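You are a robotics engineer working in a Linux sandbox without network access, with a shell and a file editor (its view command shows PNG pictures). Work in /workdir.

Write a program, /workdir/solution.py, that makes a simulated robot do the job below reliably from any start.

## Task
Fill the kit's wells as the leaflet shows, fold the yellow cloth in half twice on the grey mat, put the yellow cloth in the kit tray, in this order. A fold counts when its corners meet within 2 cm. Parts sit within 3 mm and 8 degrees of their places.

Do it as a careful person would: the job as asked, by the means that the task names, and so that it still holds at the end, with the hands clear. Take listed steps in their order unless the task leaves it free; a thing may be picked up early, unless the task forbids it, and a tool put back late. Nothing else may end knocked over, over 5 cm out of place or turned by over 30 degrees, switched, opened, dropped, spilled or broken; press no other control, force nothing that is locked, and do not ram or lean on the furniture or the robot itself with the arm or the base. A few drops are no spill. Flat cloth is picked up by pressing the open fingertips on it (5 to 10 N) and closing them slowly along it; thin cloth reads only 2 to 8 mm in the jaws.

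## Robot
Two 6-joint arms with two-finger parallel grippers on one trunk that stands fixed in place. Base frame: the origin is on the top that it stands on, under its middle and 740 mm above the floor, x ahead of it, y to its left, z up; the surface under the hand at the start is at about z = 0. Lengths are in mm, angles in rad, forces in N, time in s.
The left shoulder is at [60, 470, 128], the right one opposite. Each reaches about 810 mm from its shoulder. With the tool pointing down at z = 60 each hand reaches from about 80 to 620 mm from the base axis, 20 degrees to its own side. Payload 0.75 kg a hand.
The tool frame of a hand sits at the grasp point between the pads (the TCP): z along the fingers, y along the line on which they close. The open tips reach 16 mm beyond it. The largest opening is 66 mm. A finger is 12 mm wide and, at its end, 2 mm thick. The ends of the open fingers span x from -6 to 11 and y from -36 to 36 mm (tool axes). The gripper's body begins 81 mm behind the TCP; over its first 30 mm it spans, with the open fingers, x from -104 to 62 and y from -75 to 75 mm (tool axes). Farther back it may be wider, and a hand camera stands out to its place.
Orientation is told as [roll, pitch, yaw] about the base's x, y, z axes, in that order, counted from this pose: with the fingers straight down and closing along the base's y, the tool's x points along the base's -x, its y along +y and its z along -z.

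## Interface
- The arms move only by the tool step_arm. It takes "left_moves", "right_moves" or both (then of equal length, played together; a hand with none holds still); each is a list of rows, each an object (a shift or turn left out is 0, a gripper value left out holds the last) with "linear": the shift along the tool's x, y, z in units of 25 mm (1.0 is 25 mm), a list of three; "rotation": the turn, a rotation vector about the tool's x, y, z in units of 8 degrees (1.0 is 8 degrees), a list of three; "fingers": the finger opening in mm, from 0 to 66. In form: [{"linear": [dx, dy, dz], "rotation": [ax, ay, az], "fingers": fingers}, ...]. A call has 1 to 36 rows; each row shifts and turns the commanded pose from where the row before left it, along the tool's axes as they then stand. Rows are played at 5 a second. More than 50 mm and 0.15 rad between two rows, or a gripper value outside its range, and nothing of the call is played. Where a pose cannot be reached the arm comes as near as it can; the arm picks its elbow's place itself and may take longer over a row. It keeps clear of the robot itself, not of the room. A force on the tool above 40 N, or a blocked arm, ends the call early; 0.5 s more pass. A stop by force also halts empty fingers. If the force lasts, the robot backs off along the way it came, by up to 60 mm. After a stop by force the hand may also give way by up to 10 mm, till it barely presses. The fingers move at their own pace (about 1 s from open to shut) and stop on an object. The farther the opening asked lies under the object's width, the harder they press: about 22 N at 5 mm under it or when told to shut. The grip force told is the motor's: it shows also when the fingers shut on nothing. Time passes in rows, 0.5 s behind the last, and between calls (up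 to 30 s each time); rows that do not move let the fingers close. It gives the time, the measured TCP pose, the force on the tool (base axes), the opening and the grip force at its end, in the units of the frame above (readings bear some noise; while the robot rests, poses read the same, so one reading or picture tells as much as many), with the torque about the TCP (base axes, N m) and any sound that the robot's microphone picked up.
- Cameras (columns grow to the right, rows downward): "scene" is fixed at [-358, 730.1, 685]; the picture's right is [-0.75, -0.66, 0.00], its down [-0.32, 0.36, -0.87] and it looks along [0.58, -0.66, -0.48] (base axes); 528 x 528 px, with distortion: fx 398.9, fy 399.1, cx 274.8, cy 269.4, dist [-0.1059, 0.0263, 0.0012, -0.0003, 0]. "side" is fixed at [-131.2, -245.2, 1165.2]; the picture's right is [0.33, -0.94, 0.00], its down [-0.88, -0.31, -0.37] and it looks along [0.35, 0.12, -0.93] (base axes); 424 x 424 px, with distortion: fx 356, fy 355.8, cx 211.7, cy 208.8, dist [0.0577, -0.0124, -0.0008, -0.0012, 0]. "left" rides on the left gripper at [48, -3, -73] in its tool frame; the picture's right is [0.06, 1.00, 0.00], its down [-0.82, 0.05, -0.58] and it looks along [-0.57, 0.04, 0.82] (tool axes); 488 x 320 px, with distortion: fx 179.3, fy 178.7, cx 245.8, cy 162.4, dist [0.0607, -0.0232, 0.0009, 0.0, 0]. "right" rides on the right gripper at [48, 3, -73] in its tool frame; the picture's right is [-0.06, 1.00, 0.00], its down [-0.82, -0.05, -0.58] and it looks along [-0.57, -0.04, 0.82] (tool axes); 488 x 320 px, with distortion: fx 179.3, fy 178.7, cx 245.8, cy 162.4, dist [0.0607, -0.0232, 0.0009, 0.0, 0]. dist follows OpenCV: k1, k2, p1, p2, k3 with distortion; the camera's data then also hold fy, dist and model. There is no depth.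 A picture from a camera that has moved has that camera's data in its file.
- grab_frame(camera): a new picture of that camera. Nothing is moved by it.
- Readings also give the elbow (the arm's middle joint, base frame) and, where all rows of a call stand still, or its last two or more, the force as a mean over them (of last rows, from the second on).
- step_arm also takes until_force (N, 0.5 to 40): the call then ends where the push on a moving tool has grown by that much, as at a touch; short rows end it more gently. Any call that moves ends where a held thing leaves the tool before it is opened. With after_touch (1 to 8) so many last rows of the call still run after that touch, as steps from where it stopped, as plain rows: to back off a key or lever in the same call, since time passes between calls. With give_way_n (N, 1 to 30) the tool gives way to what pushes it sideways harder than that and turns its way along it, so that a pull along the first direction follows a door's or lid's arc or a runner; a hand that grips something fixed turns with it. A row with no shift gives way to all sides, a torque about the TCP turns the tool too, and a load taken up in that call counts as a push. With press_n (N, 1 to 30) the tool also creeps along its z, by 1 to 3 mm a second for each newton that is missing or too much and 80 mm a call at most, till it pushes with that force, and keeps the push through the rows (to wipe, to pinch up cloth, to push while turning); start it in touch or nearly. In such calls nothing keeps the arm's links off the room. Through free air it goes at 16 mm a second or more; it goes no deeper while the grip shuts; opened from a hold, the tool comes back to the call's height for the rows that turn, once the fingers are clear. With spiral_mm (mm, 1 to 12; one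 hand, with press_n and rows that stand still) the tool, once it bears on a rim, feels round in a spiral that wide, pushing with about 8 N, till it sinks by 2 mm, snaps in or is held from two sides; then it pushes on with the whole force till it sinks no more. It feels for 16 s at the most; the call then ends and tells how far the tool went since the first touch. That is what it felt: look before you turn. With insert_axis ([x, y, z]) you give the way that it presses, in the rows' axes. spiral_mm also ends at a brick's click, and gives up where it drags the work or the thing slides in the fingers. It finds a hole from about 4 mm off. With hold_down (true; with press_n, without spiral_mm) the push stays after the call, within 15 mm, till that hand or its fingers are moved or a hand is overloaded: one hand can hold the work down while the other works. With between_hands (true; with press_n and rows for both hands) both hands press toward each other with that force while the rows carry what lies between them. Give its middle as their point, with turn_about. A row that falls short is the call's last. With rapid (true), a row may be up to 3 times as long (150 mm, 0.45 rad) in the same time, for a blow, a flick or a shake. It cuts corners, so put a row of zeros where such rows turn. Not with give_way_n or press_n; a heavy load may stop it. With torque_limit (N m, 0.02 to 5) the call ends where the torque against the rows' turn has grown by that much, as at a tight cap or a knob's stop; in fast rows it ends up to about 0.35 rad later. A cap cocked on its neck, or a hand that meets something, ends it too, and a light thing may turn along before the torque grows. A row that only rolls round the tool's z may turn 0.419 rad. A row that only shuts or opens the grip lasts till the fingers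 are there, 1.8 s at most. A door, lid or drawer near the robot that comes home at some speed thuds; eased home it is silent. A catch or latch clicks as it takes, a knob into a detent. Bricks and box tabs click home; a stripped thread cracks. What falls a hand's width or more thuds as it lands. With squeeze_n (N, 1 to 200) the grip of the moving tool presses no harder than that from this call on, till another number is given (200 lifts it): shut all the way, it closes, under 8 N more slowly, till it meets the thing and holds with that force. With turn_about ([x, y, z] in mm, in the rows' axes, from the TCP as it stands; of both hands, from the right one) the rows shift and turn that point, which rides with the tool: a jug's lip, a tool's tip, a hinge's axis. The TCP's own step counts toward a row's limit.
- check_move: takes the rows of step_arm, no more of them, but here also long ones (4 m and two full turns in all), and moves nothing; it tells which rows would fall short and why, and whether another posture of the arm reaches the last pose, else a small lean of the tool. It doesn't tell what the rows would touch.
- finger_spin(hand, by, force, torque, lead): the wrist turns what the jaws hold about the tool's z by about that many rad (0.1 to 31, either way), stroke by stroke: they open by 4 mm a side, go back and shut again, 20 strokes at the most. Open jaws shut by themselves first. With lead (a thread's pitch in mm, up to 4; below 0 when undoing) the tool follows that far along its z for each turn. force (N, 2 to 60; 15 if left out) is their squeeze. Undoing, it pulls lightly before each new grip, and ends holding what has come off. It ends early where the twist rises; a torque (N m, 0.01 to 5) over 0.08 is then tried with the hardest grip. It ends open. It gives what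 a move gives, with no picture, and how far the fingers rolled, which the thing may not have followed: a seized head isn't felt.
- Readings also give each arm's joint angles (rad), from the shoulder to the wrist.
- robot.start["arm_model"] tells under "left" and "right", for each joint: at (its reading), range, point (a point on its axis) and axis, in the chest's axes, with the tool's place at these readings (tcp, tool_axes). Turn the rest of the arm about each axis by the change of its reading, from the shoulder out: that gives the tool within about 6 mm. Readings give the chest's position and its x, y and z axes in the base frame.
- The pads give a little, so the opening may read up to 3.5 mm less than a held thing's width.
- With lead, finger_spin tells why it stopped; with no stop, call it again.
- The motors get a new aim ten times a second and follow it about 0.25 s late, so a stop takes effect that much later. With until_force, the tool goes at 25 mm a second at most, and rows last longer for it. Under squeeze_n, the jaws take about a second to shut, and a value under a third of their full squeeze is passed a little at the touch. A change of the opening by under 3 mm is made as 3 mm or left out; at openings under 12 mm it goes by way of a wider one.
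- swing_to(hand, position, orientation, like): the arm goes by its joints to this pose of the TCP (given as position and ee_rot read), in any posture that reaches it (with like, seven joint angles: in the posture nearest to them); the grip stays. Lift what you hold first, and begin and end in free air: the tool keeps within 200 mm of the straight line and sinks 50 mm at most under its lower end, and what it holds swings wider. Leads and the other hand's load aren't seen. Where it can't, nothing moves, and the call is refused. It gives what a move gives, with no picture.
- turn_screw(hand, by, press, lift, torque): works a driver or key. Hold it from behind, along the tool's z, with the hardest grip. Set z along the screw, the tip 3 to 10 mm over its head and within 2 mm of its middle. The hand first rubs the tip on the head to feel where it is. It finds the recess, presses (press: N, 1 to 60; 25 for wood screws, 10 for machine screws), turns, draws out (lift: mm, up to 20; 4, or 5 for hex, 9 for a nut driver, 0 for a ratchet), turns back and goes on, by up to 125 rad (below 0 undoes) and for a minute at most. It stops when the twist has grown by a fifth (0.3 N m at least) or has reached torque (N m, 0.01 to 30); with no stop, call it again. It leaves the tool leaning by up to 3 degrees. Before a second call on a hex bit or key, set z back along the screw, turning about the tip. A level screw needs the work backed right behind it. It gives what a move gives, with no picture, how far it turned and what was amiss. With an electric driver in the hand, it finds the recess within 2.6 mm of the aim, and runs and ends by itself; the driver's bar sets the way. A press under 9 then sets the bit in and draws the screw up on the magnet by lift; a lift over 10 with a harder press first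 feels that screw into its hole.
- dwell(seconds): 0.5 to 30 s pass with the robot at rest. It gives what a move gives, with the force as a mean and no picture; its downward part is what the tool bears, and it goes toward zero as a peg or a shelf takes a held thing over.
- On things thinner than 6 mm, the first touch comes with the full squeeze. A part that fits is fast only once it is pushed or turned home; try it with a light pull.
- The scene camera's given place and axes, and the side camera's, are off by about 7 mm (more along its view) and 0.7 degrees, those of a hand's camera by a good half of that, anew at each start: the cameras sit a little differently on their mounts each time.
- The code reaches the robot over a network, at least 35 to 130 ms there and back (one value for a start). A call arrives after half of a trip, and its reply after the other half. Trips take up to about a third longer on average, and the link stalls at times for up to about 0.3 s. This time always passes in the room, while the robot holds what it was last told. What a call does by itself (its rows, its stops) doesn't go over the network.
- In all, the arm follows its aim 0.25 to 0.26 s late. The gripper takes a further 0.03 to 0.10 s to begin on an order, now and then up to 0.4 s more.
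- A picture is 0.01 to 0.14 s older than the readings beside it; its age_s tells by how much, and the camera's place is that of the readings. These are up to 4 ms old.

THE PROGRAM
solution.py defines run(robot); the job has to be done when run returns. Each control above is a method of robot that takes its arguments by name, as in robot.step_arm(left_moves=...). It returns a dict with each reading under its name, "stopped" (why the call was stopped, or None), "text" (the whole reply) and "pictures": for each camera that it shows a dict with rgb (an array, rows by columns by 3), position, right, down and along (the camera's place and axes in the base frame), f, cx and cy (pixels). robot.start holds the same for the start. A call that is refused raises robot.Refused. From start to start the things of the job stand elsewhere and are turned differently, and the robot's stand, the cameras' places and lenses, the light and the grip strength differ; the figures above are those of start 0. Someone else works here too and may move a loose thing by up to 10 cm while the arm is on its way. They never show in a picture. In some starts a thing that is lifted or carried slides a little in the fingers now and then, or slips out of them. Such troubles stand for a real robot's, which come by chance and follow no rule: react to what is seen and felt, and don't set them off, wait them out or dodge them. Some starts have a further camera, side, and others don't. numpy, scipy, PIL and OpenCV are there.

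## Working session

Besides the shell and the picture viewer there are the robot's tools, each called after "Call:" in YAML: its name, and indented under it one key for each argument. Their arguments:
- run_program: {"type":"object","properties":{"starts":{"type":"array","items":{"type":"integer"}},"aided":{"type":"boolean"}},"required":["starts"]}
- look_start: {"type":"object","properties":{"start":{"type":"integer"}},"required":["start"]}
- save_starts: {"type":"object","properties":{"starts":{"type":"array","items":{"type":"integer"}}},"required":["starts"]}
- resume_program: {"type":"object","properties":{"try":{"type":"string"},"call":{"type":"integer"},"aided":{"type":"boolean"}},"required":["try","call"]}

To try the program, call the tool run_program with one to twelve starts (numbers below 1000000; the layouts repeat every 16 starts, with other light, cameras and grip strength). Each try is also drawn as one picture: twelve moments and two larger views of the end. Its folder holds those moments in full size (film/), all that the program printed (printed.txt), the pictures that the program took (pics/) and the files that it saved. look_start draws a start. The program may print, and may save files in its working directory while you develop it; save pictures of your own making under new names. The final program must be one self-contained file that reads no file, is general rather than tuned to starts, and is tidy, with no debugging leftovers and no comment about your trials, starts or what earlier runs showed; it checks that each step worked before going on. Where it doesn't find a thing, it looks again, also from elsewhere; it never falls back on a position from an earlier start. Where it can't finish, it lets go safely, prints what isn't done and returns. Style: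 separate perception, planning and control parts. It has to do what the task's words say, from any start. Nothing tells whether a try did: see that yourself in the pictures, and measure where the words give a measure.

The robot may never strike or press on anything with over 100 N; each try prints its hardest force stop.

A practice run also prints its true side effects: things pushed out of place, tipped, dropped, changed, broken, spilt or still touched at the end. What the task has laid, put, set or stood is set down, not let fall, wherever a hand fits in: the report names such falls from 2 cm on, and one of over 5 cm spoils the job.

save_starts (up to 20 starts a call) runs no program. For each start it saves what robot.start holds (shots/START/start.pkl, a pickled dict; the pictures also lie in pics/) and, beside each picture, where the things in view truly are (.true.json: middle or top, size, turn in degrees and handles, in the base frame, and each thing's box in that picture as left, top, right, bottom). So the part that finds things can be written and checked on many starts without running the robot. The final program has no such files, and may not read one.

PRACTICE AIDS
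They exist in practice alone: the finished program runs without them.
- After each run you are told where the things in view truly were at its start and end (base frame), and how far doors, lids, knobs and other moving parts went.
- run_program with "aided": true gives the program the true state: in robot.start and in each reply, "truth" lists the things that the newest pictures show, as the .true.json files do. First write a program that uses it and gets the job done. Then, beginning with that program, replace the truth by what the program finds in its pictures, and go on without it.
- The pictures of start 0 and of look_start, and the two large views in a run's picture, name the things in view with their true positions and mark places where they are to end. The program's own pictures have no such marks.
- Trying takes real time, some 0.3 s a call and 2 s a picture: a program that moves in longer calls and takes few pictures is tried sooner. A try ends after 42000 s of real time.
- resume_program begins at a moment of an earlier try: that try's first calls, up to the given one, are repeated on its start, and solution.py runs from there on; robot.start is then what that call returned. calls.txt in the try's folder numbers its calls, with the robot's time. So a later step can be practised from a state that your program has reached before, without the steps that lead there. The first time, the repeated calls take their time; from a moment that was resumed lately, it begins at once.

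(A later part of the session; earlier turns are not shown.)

```bash
cd /workdir; for s in 228 229 230 231 232 233; do echo "== $s"; grep -E "BENCH|again|HINDERED|STOP|Trace|SHORT" runs/059_start$s/log.txt | grep -v "BENCH in" | sed 's/np.float64//g; s/array//g; s/BENCH //' | awk '{t=$2; sub(/s\]/,"",t); print}' | cut -c1-150 | head -42; done
```

```text
== 228
[55 89s] drop air blower table [ 307.4 -157.    17.3] 50 108
[55 89s] HINDERED air blower bench 55.1
[61 100s] again air blower None
[75 153s] again air blower (([ 290.2, -147.5,   22.4]), 97, 106)
[78 185s] truth air blower {'centre': [276, -101, 15], 'tilt': 97}
[84 203s] set down [ 405. -455.    0.] 0 pitch 0
[90 217s] let go [ 401.5 -454.4    1. ] 1
[96 225s] again spray bottle (([ 401.2, -454.6,    0. ]), 0, 0)
[98 228s] truth spray bottle {'centre': [402, -454, 51], 'tilt': 0}
[106 249s] set down [ 475. -490.    0.] 0 pitch 0
[111 264s] let go [ 477.4 -490.7    5.8] 1
[117 272s] again dust brush (([ 479.7, -491.6,    0. ]), 0, 0)
[119 274s] truth dust brush {'centre': [481, -490, 35], 'tilt': 0}
[127 295s] set down [ 335. -210.    0.] 0 pitch 0
[132 302s] let go [ 336.  -211.4   -1.4] 0
[138 310s] again putty jar (([ 336.4, -209.6,    0. ]), 0, 0)
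[141 313s] truth putty jar {'centre': [337, -209, 23], 'tilt': 0}
[150 332s] set down [ 300. -455.    0.] 0 pitch 0
[155 340s] let go [ 305.3 -452.1    1.6] 1
[161 348s] again putty jar (([ 303.6, -452.7,    0. ]), 0, 0)
[163 350s] truth putty jar {'centre': [304, -452, 23], 'tilt': 0}
[169 367s] set down [ 335. -420.    0.] 0 pitch 0
[174 375s] let go [ 336.6 -420.9   -0.5] 0
[180 382s] again putty jar (([ 337.3, -420.8,    0. ]), 0, 0)
[183 385s] truth putty jar {'centre': [338, -420, 23], 'tilt': 0}
[189 402s] set down [ 300. -455.    0.] 0 pitch 0
[194 409s] let go [ 299.  -456.    -0.8] 0
[200 416s] again putty jar (([ 299.9, -456.7,    0. ]), 0, 0)
[202 418s] truth putty jar {'centre': [301, -456, 23], 'tilt': 0}
[213 443s] again putty jar (([ 331.5, -502.8,    0. ]), 0, 0)
[215 445s] truth putty jar {'centre': [332, -502, 23], 'tilt': 0}
[223 467s] set down [ 405. -420.    0.] 0 pitch 0
[229 476s] let go [ 404.9 -420.1    0.2] 0
[235 483s] again spray bottle (([ 404.2, -420.3,    0. ]), 0, 0)
[237 485s] truth spray bottle {'centre': [405, -420, 51], 'tilt': 0}
[242 504s] set down [ 405. -420.    0.] 0 pitch 0
[248 513s] let go [ 404.2 -419.7   -1.7] 0
[254 520s] again spray bottle (([ 404.5, -419.8,    0. ]), 0, 0)
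[256 522s] truth spray bottle {'centre': [405, -419, 51], 'tilt': 0}
[256 522s] FAILED air blower the air blower doesn't go into its well
[302 588s] drop putty jar well [ 225.6 -164.8   40. ] 0 0
[302 588s] HINDERED putty jar bench 64.2
== 229
[58 87s] drop air blower table [ 291.1 -279.6   17.3] 50 -64
[58 87s] HINDERED air blower bench 54.9
[70 129s] again air blower (([ 288.8, -309.6,   22.5]), 98, -92)
[73 151s] truth air blower {'centre': [288, -357, 16], 'tilt': 97}
[81 163s] set down [ 370. -455.    0.] 0 pitch 42
[87 176s] let go [ 366.3 -456.8    4. ] 1
[93 187s] again air blower (([ 366.4, -456.1,    0. ]), 0, 0)
[95 189s] truth air blower {'centre': [366, -456, 49], 'tilt': 0}
[167 277s] drop putty jar table [ 286.4 -202.5   24. ] 62 -59
[167 277s] HINDERED putty jar bench 64.2
[179 305s] again putty jar (([ 299.6, -196.4,   22.3]), 90, -51)
[182 317s] truth putty jar {'centre': [314, -214, 22], 'tilt': 89}
[189 329s] set down [ 335. -210.    0.] 0 pitch 49
[194 339s] let go [ 340.9 -208.6    4.4] 2
[200 349s] again putty jar (([ 341.5, -206.6,    0. ]), 0, 0)
[203 352s] truth putty jar {'centre': [342, -207, 23], 'tilt': 0}
== 230
[58 87s] drop air blower rim [ 265.1 -219.6   42. ] 0 0
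[58 87s] HINDERED air blower bench 55.0
[70 128s] again air blower (([ 159.2, -411.2,   10.4]), 40, -135)
[73 157s] truth air blower {'centre': [388, -218, 20], 'tilt': 88}
[76 174s] SHORT ["row 10 (row 10: the arm would meet the robot's body; short by 14.0 mm and 0.0 rad)"]
[83 182s] again air blower None
[97 229s] again air blower (([ 339.1, -218.7,   18.5]), 88, 1)
[100 260s] truth air blower {'centre': [388, -218, 20], 'tilt': 88}
[106 278s] set down [ 370.  -490.    19.2] 90 pitch 95
[112 292s] let go [ 369.2 -490.2   20.8] 90
[124 327s] again air blower None
[133 366s] again air blower None
[149 423s] again air blower None
[149 423s] truth air blower {'centre': [329, -520, 16], 'tilt': 97}
[149 423s] FAILED air blower the air blower isn't found anywhere
[197 513s] drop putty jar well [ 234.5 -182.5   40. ] 0 0
[197 513s] HINDERED putty jar bench 64.0
[209 537s] again putty jar (([ 237.1, -173.5,   21.6]), 41, -179)
[212 550s] truth putty jar {'centre': [222, -174, 37], 'tilt': 42}
[219 565s] set down [ 335. -175.    0.] 0 pitch 0
[225 575s] let go [ 337.4 -171.4    3. ] 1
[231 584s] again putty jar (([ 336.6, -170.8,    0. ]), 0, 0)
[233 586s] truth putty jar {'centre': [336, -171, 23], 'tilt': 0}
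== 231
[52 86s] STOP stopped in row 5 (right hand): the held thing left the tool; the commanded pose is now the measured one
[54 93s] drop air blower bay [ 117.6 -236.6   21.3] 50 17
[54 93s] HINDERED air blower bench 54.2
[60 103s] again air blower (([283.6, -90.2,   0. ]), 0, 0)
[62 106s] truth air blower {'centre': [285, -89, 49], 'tilt': 0}
[130 197s] drop putty jar rim [ 268.8 -162.8   42. ] 0 0
[130 197s] HINDERED putty jar bench 64.4
[142 224s] again putty jar (([ 304. , -173.2,   22. ]), 88, -2)
[145 237s] truth putty jar {'centre': [326, -174, 22], 'tilt': 89}
[152 257s] set down [ 300. -420.   22.] 90 pitch 80
[157 267s] let go [ 307.6 -406.3   26.9] 93
[169 292s] again putty jar (([ 314.2, -407. ,   22. ]), 89, -129)
[172 302s] truth putty jar {'centre': [300, -424, 22], 'tilt': 89}
[179 313s] set down [ 335. -420.    0.] 0 pitch 35
[184 323s] let go [ 357.7 -420.3   15.6] 7
[190 335s] again putty jar (([ 357.2, -418.2,    0. ]), 0, 0)
[192 337s] truth putty jar {'centre': [357, -418, 23], 'tilt': 0}
== 232
[53 84s] STOP stopped in row 4 (right hand): the held thing left the tool; the commanded pose is now the measured one
[56 89s] STOP stopped in row 4 (right hand): the force on the tool passed its limit at 53 N (the readings are from after the stop); the commanded pose
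[57 91s] drop air blower well [ 184.5 -223.6   40. ] 0 0
[57 91s] HINDERED air blower bench 54.5
[63 97s] again air blower None
[71 134s] again air blower None
[84 185s] STOP stopped in row 10 (right hand): the force on the tool passed its limit at 47 N (the readings are from after the stop); the commanded po
[86 186s] STOP stopped in row 4 (right hand): the force on the tool passed its limit at 61 N (the readings are from after the stop); the commanded pos
[88 222s] SHORT ["row 24 (row 24: the arm would meet the robot's body; short by 14.0 mm and 0.035 rad)"]
[94 234s] SHORT ['row 13 (row 13: the arm is stretched; short by 11.0 mm and 0.017 rad)']
[96 234s] again air blower None
[96 234s] truth air blower {'centre': [151, -230, 50], 'tilt': 60}
[96 234s] FAILED air blower the air blower isn't found anywhere
[129 313s] again spray bottle (([ 292.3, -327.5,   15.6]), 74, 171)
[132 323s] truth spray bottle {'centre': [246, -320, 30], 'tilt': 73}
[139 337s] set down [ 370. -385.    0.] 0 pitch -57
[145 350s] let go [ 368.8 -385.8    1.5] 1
[151 360s] again spray bottle (([ 367.4, -386.5,    0. ]), 0, 0)
[153 362s] truth spray bottle {'centre': [368, -387, 51], 'tilt': 0}
[177 399s] drop putty jar table [ 290.7 -181.    24. ] 62 -83
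[177 399s] HINDERED putty jar bench 64.1
[190 426s] again putty jar (([ 359.4, -189.1,   22. ]), 90, -87)
[193 438s] truth putty jar {'centre': [361, -212, 22], 'tilt': 89}
[193 438s] FAILED putty jar the hand can't get at the putty jar
== 233
[37 69s] drop swab tube table [ 348.9 -183.8   14.4] 50 133
[37 69s] HINDERED swab tube bench 45.6
[49 95s] again swab tube (([ 351.2, -189.5,   14. ]), 91, 133)
[52 107s] truth swab tube {'centre': [323, -159, 13], 'tilt': 90}
[57 117s] set down [ 475. -420.    0.] 0 pitch -57
[62 128s] let go [ 474.1 -421.1   -0.6] 0
[68 137s] again swab tube (([ 473.7, -418.6,    0. ]), 0, 0)
[70 139s] truth swab tube {'centre': [474, -419, 42], 'tilt': 0}
[162 255s] drop putty jar bay [ 114.3 -234.4   28. ] 62 150
[162 255s] HINDERED putty jar bench 64.4
[168 266s] again putty jar (([ 125.7, -238.5,    4. ]), 0, 0)
[170 269s] truth putty jar {'centre': [126, -238, 27], 'tilt': 0}
[271 405s] STOP stopped in row 3 (left hand): the held thing left the tool; the commanded pose is now the measured one
[460 725s] STOP stopped in row 5 (left hand): the held thing left the tool; the commanded pose is now the measured one
```

```bash
cd /workdir; for s in 228 234 235 236 237 238 239; do echo "== $s"; grep -E "BENCH|again|HINDERED|STOP|Trace|SHORT" runs/059_start$s/log.txt | grep -v "BENCH in" | grep -v "HINDERED .* bench" | sed 's/np.float64//g; s/array//g; s/BENCH //' | cut -c1-130 | ( [ $s = 228 ] && tail -n +40 || cat ) | head -36; done
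```

```text
== 228
[302 588s] drop putty jar well [ 225.6 -164.8   40. ] 0 0
[314 612s] again putty jar (([ 228.7, -159.2,   21. ]), 47, -90)
[317 624s] truth putty jar {'centre': [229, -175, 36], 'tilt': 46}
[324 635s] set down [ 335. -490.    0.] 0 pitch 25
[330 645s] let go [ 333.5 -485.7    1.5] 1
[336 655s] again putty jar (([ 333. , -486.4,    0. ]), 0, 0)
[338 657s] truth putty jar {'centre': [334, -486, 23], 'tilt': 0}
== 234
[52 87s] drop air blower table [ 320.4 -373.2   17.3] 50 -118
[64 125s] again air blower (([ 393.4, -478. ,   22.8]), 98, -157)
[67 136s] truth air blower {'centre': [350, -497, 16], 'tilt': 97}
[76 148s] set down [ 405. -490.    0.] 0 pitch 42
[82 163s] let go [ 403.6 -490.5    4.6] 0
[88 174s] again air blower (([ 403.1, -489.3,    0. ]), 0, 0)
[90 177s] truth air blower {'centre': [403, -489, 49], 'tilt': 0}
[140 239s] drop spray bottle table [ 337.8 -325.9   17.1] 50 -102
[152 265s] again spray bottle (([ 295.7, -307. ,   19.5]), 93, -115)
[155 276s] truth spray bottle {'centre': [275, -352, 17], 'tilt': 90}
[161 294s] set down [ 370. -420.    0.] 0 pitch 0
[166 302s] let go [ 375.6 -415.4    1. ] 2
[172 310s] again putty jar (([ 376.8, -414.7,    0. ]), 0, 0)
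[174 312s] truth putty jar {'centre': [377, -415, 23], 'tilt': 0}
[180 329s] set down [ 335. -455.    0.] 0 pitch 0
[185 337s] let go [ 336.7 -452.    -1.1] 1
[191 344s] again putty jar (([ 336.7, -451.9,    0. ]), 0, 0)
[193 346s] truth putty jar {'centre': [337, -452, 23], 'tilt': 0}
[201 367s] set down [ 370. -385.    0.] 0 pitch 0
[206 376s] let go [ 374.6 -382.5   -0. ] 1
[212 383s] again putty jar (([ 374.5, -382.6,    0. ]), 0, 0)
[214 385s] truth putty jar {'centre': [374, -383, 23], 'tilt': 0}
[220 405s] set down [ 440. -385.    0.] 0 pitch 0
[225 412s] let go [ 446.4 -380.7   -0.4] 2
[231 419s] again putty jar (([ 446.1, -381. ,    0. ]), 0, 0)
[233 422s] truth putty jar {'centre': [447, -381, 23], 'tilt': 0}
[244 448s] again putty jar (([ 531.6, -381.8,    0. ]), 0, 0)
[246 450s] truth putty jar {'centre': [532, -382, 23], 'tilt': 0}
[253 474s] set down [ 405. -385.    0.] 0 pitch 0
[258 482s] let go [ 407.8 -383.1    0.5] 1
[264 489s] again putty jar (([ 407.8, -383.6,    0. ]), 0, 0)
[266 491s] truth putty jar {'centre': [408, -384, 23], 'tilt': 0}
[272 511s] set down [ 370. -420.    0.] 0 pitch 0
[277 519s] let go [ 374.8 -417.    -0.3] 1
[283 527s] again putty jar (([ 374.5, -417.1,    0. ]), 0, 0)
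[285 529s] truth putty jar {'centre': [374, -417, 23], 'tilt': 0}
== 235
[66 96s] drop air blower rim [ 266.4 -229.9   42. ] 0 0
[78 135s] again air blower (([ 307.3, -235.1,   22.5]), 98, 0)
[81 159s] truth air blower {'centre': [356, -235, 16], 'tilt': 97}
[88 181s] set down [ 300.  -420.    22.5] 98 pitch 95
[94 194s] let go [ 299.6 -419.1   22.8] 98
[106 233s] again air blower (([ 303.6, -419. ,   23. ]), 99, -130)
[109 260s] truth air blower {'centre': [274, -455, 16], 'tilt': 97}
[112 268s] SHORT ["row 7 (row 7: the arm would meet the robot's body; short by 8.0 mm and 0.0 rad)"]
[125 308s] again air blower (([ 304. , -418.9,   22.6]), 98, -130)
[128 330s] truth air blower {'centre': [274, -455, 16], 'tilt': 97}
[131 338s] SHORT ["row 6 (row 6: the arm would meet the robot's body; short by 5.0 mm and 0.0 rad)"]
[144 366s] again air blower (([ 303.9, -418.1,   21.4]), 95, -129)
[147 398s] truth air blower {'centre': [274, -455, 16], 'tilt': 97}
[150 406s] SHORT ["row 7 (row 7: the arm would meet the robot's body; short by 13.0 mm and 0.0 rad)"]
[163 434s] again air blower (([ 303.4, -418.8,   23.7]), 100, -129)
[166 466s] truth air blower {'centre': [274, -455, 16], 'tilt': 97}
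[169 474s] SHORT ["row 6 (row 6: the arm would meet the robot's body; short by 6.0 mm and 0.0 rad)"]
[182 502s] again air blower (([ 304.3, -419.1,   23. ]), 98, -130)
[185 526s] truth air blower {'centre': [274, -455, 16], 'tilt': 97}
[188 534s] SHORT ["row 6 (row 6: the arm would meet the robot's body; short by 5.0 mm and 0.0 rad)"]
[201 562s] again air blower (([ 303.7, -418.8,   23. ]), 99, -130)
[204 588s] truth air blower {'centre': [274, -455, 16], 'tilt': 97}
[207 596s] SHORT ["row 6 (row 6: the arm would meet the robot's body; short by 7.0 mm and 0.0 rad)"]
[220 635s] again air blower (([ 303.7, -418.7,   23. ]), 99, -130)
[223 666s] truth air blower {'centre': [274, -455, 16], 'tilt': 97}
[226 674s] SHORT ["row 7 (row 7: the arm would meet the robot's body; short by 11.0 mm and 0.0 rad)"]
[239 712s] again air blower (([ 303.7, -418.9,   22.8]), 98, -130)
[242 742s] truth air blower {'centre': [274, -455, 16], 'tilt': 97}
[245 750s] SHORT ["row 6 (row 6: the arm would meet the robot's body; short by 5.0 mm and 0.0 rad)"]
[258 777s] again air blower (([ 303.6, -418.9,   23.6]), 100, -130)
[261 807s] truth air blower {'centre': [274, -455, 16], 'tilt': 97}
[261 807s] FAILED air blower the air blower doesn't go into its well
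[274 825s] drop dust brush table [ 193.9 -376.5   12. ] 50 -5
[286 850s] again dust brush (([ 196.8, -369. ,   12.4]), 91, -4)
[289 863s] truth dust brush {'centre': [233, -371, 11], 'tilt': 89}
[295 881s] set down [ 335. -280.    0.] 0 pitch 0
== 236
[56 92s] drop air blower well [ 245.8 -223.8   40. ] 0 0
[62 98s] again air blower None
[70 133s] again air blower None
[86 188s] again air blower None
[86 188s] truth air blower {'centre': [210, -216, 46], 'tilt': 83}
[86 188s] FAILED air blower the air blower isn't found anywhere
[136 283s] drop putty jar well [ 239.7 -166.3   40. ] 0 0
[142 293s] again putty jar (([ 234.2, -171.3,    4.7]), 0, 0)
[144 299s] truth putty jar {'centre': [235, -171, 27], 'tilt': 0}
== 237
[60 93s] drop air blower table [ 367.4 -425.8   17.3] 50 -138
[72 125s] again air blower (([ 370.4, -465.8,   22.1]), 97, -109)
[75 137s] truth air blower {'centre': [355, -511, 16], 'tilt': 97}
[83 149s] set down [ 405. -455.    0.] 0 pitch 42
[86 156s] STOP stopped in row 18 (right hand): the held thing left the tool; the commanded pose is now the measured one
[87 157s] let go [ 399.7 -451.3   60.1] 12
[93 168s] again air blower None
[101 186s] again air blower None
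[123 284s] again air blower (([ 337.2, -428.9,   22.6]), 98, 160)
[126 317s] truth air blower {'centre': [293, -412, 16], 'tilt': 97}
[133 328s] set down [ 405. -420.    0.] 0 pitch 42
[139 344s] let go [ 410.2 -418.8    3.3] 1
[145 353s] again air blower (([ 407.9, -418.2,    0. ]), 0, 0)
[147 355s] truth air blower {'centre': [408, -418, 49], 'tilt': 0}
[216 437s] drop putty jar rim [ 270.4 -165.2   42. ] 0 0
[228 465s] again putty jar (([ 296.4, -165.9,   22. ]), 89, 0)
[231 477s] truth putty jar {'centre': [319, -166, 22], 'tilt': 89}
[236 495s] set down [ 300. -420.   22.] 90 pitch 80
[241 504s] let go [ 304.2 -418.3   23. ] 91
[253 529s] again putty jar (([ 304.9, -418.7,   22.8]), 91, -128)
[256 536s] truth putty jar {'centre': [291, -436, 22], 'tilt': 89}
[260 543s] SHORT ["row 4 (row 4: the arm would meet the robot's body; short by 11.0 mm and 0.0 rad)"]
[273 571s] again putty jar (([ 304.9, -419. ,   22.3]), 90, -129)
[276 581s] truth putty jar {'centre': [291, -436, 22], 'tilt': 89}
[280 590s] SHORT ["row 4 (row 4: the arm would meet the robot's body; short by 12.0 mm and 0.0 rad)"]
[293 616s] again putty jar (([ 305. , -418.9,   22.1]), 90, -129)
[296 626s] truth putty jar {'centre': [291, -436, 22], 'tilt': 89}
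[300 634s] SHORT ["row 4 (row 4: the arm would meet the robot's body; short by 11.0 mm and 0.0 rad)"]
[313 661s] again putty jar (([ 304.8, -419.1,   22. ]), 90, -129)
[316 672s] truth putty jar {'centre': [291, -436, 22], 'tilt': 89}
[320 680s] SHORT ["row 4 (row 4: the arm would meet the robot's body; short by 12.0 mm and 0.0 rad)"]
[333 707s] again putty jar (([ 304.8, -419. ,   22.3]), 90, -129)
[336 717s] truth putty jar {'centre': [291, -436, 22], 'tilt': 89}
[340 725s] SHORT ["row 4 (row 4: the arm would meet the robot's body; short by 10.0 mm and 0.0 rad)"]
[353 753s] again putty jar (([ 304.9, -418.9,   22. ]), 90, -129)
[356 764s] truth putty jar {'centre': [291, -436, 22], 'tilt': 89}
== 238
[39 67s] drop swab tube well [ 232.4 -287.6   40. ] 0 0
[45 77s] again swab tube (([ 229.6, -288. ,   27.9]), 0, 0)
[48 85s] truth swab tube {'centre': [230, -287, 70], 'tilt': 0}
[109 161s] drop spray bottle rim [ 261.2 -122.2   42. ] 0 0
[121 188s] again spray bottle (([ 276.8, -123.6,   18.4]), 92, -1)
[124 202s] truth spray bottle {'centre': [327, -123, 17], 'tilt': 90}
[129 223s] set down [ 335.  -385.    18.4] 92 pitch 95
[134 234s] let go [ 332.6 -385.4   19.1] 91
[146 261s] again spray bottle (([ 331.6, -385.8,   18.9]), 92, -122)
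[149 272s] truth spray bottle {'centre': [305, -427, 16], 'tilt': 90}
[156 284s] set down [ 335. -455.    0.] 0 pitch 35
[162 297s] let go [ 327.4 -455.1    4. ] 2
[168 309s] again spray bottle (([ 327.3, -454.9,    0. ]), 0, 0)
[170 311s] truth spray bottle {'centre': [328, -454, 51], 'tilt': 0}
[432 733s] HINDERED a hand has caught more than the top layer
== 239
[54 83s] drop air blower table [ 270.4 -230.6   17.3] 50 45
[66 127s] again air blower (([ 313.4, -239.1,   22. ]), 97, 35)
[69 158s] truth air blower {'centre': [353, -210, 16], 'tilt': 97}
[75 179s] set down [ 405. -455.   22.] 97 pitch 95
[80 192s] let go [ 405.  -456.1   22.5] 96
[92 223s] again air blower (([ 410.1, -457.8,   22.3]), 97, -140)
[95 248s] truth air blower {'centre': [374, -488, 16], 'tilt': 97}
[101 262s] set down [ 475. -490.    0.] 0 pitch -57
[107 275s] let go [ 472.7 -489.5    5.5] 1
[113 283s] again air blower (([ 471.9, -487.9,    0. ]), 0, 0)
[115 286s] truth air blower {'centre': [472, -488, 49], 'tilt': 0}
[179 368s] drop putty jar table [ 283.4 -309.    24. ] 62 -47
[191 396s] again putty jar (([ 278.4, -335.2,   22. ]), 90, -62)
[194 404s] truth putty jar {'centre': [290, -355, 22], 'tilt': 89}
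[201 416s] set down [ 405. -420.    0.] 0 pitch 35
[206 425s] let go [ 410.5 -421.7    2.2] 1
[212 437s] again putty jar (([ 410.6, -421.7,    0. ]), 0, 0)
[214 439s] truth putty jar {'centre': [411, -421, 23], 'tilt': 0}
```

```bash
cd /workdir; for s in 228 229 230 231 232 233 234 235 236 237 238 239; do echo "== $s  $(grep -c MOVE runs/059_start$s/log.txt) moves; kit end $(grep -E 'BENCH (in|FAILED) putty' runs/059_start$s/log.txt | cut -d' ' -f2) $(tail -1 runs/059_start$s/log.txt)"; grep -E "RESULT|HINDERED a hand|time up" runs/059_start$s/log.txt | sed -E 's/ C \[\[.*\]\]//' | cut -c1-150; done
```

```text
== 228  7 moves; kit end 679s] [527 929s] real 3441
[459 833s] RESULT first fold pairs [7, 7, 294, 295, 297, 297] 13.0 | seen 49 [148, 150, 295, 301] 1.5 3.5 ok
[494 893s] RESULT second fold pairs [2, 6, 6, 8, 9, 12] 13.0 | seen 25 [149, 151, 152, 153] 2.4 3.2 ok
[527 929s] RESULT stow pairs [2, 3, 6, 7, 8, 9] 17.0 | seen 25 [148, 148, 150, 151] 1.9 2.4 ok
== 229  16 moves; kit end 373s] [589 947s] real 4738
[456 740s] RESULT first fold pairs [2, 4, 295, 296, 298, 298] 12.0 | seen 49 [148, 148, 294, 299] 1.0 3.4 ok
[493 809s] RESULT second fold pairs [8, 22, 22, 23, 31, 39] 28.0 | seen 26 [144, 152, 160, 163] 6.2 14.0 not
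[589 947s] time up
== 230  18 moves; kit end 608s] [680 1257s] real 5867
[415 850s] RESULT first fold pairs [7, 8, 290, 295, 295, 301] 14.0 | seen 49 [146, 147, 293, 303] 2.0 5.8 ok
[451 920s] RESULT second fold pairs [4, 7, 10, 10, 12, 13] 23.0 | seen 26 [147, 152, 153, 159] 3.2 7.5 not
[613 1162s] RESULT first fold pairs [5, 7, 293, 297, 298, 301] 13.0 | seen 48 [145, 148, 295, 299] 1.2 2.4 ok
[650 1223s] RESULT second fold pairs [3, 5, 7, 10, 13, 15] 20.0 | seen 25 [149, 151, 152, 153] 1.7 4.3 ok
[680 1257s] RESULT stow pairs [3, 5, 6, 8, 8, 10] 19.0 | seen 24 [146, 147, 147, 152] 1.5 2.4 ok
== 231  10 moves; kit end 362s] [440 708s] real 2931
[372 608s] RESULT first fold pairs [4, 6, 293, 295, 299, 301] 9.0 | seen 49 [147, 147, 295, 299] 1.0 3.9 ok
[406 670s] RESULT second fold pairs [3, 5, 5, 13, 13, 14] 18.0 | seen 25 [150, 152, 152, 152] 1.8 3.7 ok
[440 708s] RESULT stow pairs [3, 5, 5, 11, 12, 13] 18.0 | seen 25 [147, 148, 151, 152] 2.1 4.3 ok
== 232  8 moves; kit end 438s] [389 745s] real 2972
[326 650s] RESULT first fold pairs [3, 7, 293, 295, 296, 297] 12.0 | seen 48 [148, 149, 292, 296] 1.1 4.9 ok
[360 711s] RESULT second fold pairs [7, 7, 9, 11, 16, 18] 18.0 | seen 25 [146, 151, 153, 154] 4.4 4.9 ok
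[389 745s] RESULT stow pairs [4, 4, 7, 8, 10, 10] 18.0 | seen 25 [146, 149, 149, 151] 1.8 2.5 ok
== 233  14 moves; kit end 288s] [547 887s] real 5069
[288 438s] RESULT first fold pairs [4, 5, 294, 296, 296, 298] 11.0 | seen 48 [147, 148, 293, 295] 0.8 4.8 ok
[322 501s] RESULT second fold pairs [2, 14, 73, 75, 87, 89] 27.0 | seen 28 [139, 142, 167, 181] 18.2 35.0 not
[476 755s] RESULT first fold pairs [6, 11, 292, 296, 297, 301] 11.0 | seen 48 [147, 148, 292, 300] 2.1 4.7 ok
[512 825s] RESULT second fold pairs [2, 21, 23, 24, 33, 33] 26.0 | seen 26 [145, 151, 156, 163] 4.4 12.6 not
[547 887s] time up
== 234  11 moves; kit end 621s] [600 1031s] real 4176
[531 934s] RESULT first fold pairs [6, 9, 296, 296, 298, 298] 12.0 | seen 48 [145, 149, 292, 296] 1.3 4.5 ok
[566 994s] RESULT second fold pairs [5, 7, 8, 10, 12, 12] 18.0 | seen 25 [147, 149, 152, 153] 2.5 3.0 ok
[600 1031s] RESULT stow pairs [3, 6, 7, 9, 11, 12] 18.0 | seen 24 [146, 146, 147, 149] 2.0 1.6 ok
== 235  13 moves; kit end 1243s] [878 1860s] real 7059
[606 1368s] RESULT first fold pairs [5, 5, 295, 296, 299, 300] 11.0 | seen 49 [147, 149, 292, 297] 1.3 3.8 ok
[644 1436s] RESULT second fold pairs [3, 5, 8, 9, 10, 12] 20.0 | seen 25 [147, 151, 152, 153] 1.6 3.9 ok
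[677 1473s] RESULT stow pairs [3, 4, 6, 49, 50, 52] 23.0 | seen 27 [149, 154, 157, 158] 6.2 17.1 not
[726 1577s] HINDERED a hand has caught more than the top layer
[817 1762s] HINDERED a hand has caught more than the top layer
[869 1850s] HINDERED a hand has caught more than the top layer
[878 1860s] time up
== 236  15 moves; kit end 299s] [538 906s] real 4859
[256 476s] RESULT first fold pairs [2, 3, 297, 298, 299, 300] 10.0 | seen 49 [145, 149, 294, 300] 1.4 2.7 ok
[293 544s] RESULT second fold pairs [4, 6, 7, 7, 7, 10] 20.0 | seen 25 [148, 153, 153, 154] 2.0 5.9 not
[476 818s] RESULT first fold pairs [9, 10, 292, 295, 300, 302] 13.0 | seen 49 [147, 149, 290, 301] 2.9 4.2 ok
[509 873s] RESULT second fold pairs [6, 6, 9, 9, 10, 14] 20.0 | seen 25 [146, 150, 153, 153] 2.1 4.4 ok
[538 906s] RESULT stow pairs [3, 6, 6, 7, 8, 10] 18.0 | seen 25 [147, 148, 150, 151] 2.2 3.0 ok
== 237  15 moves; kit end 896s] [793 1477s] real 6142
[545 1098s] RESULT first fold pairs [2, 6, 294, 295, 297, 298] 11.0 | seen 48 [146, 149, 293, 298] 1.3 4.9 ok
[579 1159s] RESULT second fold pairs [6, 6, 6, 7, 8, 10] 13.0 | seen 25 [145, 150, 151, 153] 3.3 4.8 ok
[597 1180s] HINDERED a hand has missed the cloth
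[620 1208s] HINDERED a hand has missed the cloth
[655 1248s] RESULT stow pairs [4, 4, 5, 49, 49, 53] 21.0 | seen 27 [143, 151, 172, 173] 11.4 19.6 not
[793 1477s] time up
== 238  14 moves; kit end 356s] [586 989s] real 5080
[324 542s] RESULT first fold pairs [6, 10, 292, 295, 297, 301] 10.0 | seen 48 [144, 149, 290, 302] 3.5 4.6 ok
[360 610s] RESULT second fold pairs [7, 9, 11, 13, 14, 17] 25.0 | seen 26 [146, 150, 156, 160] 4.0 7.9 not
[432 733s] HINDERED a hand has caught more than the top layer
[514 883s] RESULT first fold pairs [10, 21, 280, 283, 294, 297] 13.0 | seen 48 [146, 148, 294, 300] 1.7 3.7 ok
[550 948s] RESULT second fold pairs [7, 9, 16, 20, 21, 21] 23.0 | seen 25 [150, 152, 152, 152] 2.3 4.3 ok
[586 989s] RESULT stow pairs [5, 9, 13, 18, 19, 22] 22.0 | seen 25 [146, 149, 149, 152] 1.8 3.9 ok
== 239  10 moves; kit end 462s] [474 842s] real 3719
[406 738s] RESULT first fold pairs [6, 8, 291, 294, 296, 300] 14.0 | seen 49 [146, 147, 297, 304] 1.5 4.6 ok
[443 807s] RESULT second fold pairs [6, 6, 9, 10, 14, 15] 23.0 | seen 25 [147, 149, 151, 158] 2.1 4.0 ok
[474 842s] RESULT stow pairs [4, 4, 7, 9, 9, 12] 26.0 | seen 25 [146, 149, 149, 153] 1.8 3.1 ok
```

```bash
cd /workdir; wc -l src/*.py
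```

```text
   257 src/10_geometry.py
    57 src/20_parts.py
   218 src/30_views.py
   210 src/35_scene.py
   194 src/40_find_parts.py
   167 src/45_find_cloth.py
   269 src/50_paths.py
   445 src/55_cloth_plans.py
   273 src/60_control.py
   150 src/65_grips.py
    49 src/80_job.py
   182 src/82_kit.py
   121 src/84_cloth.py
  2592 total
```

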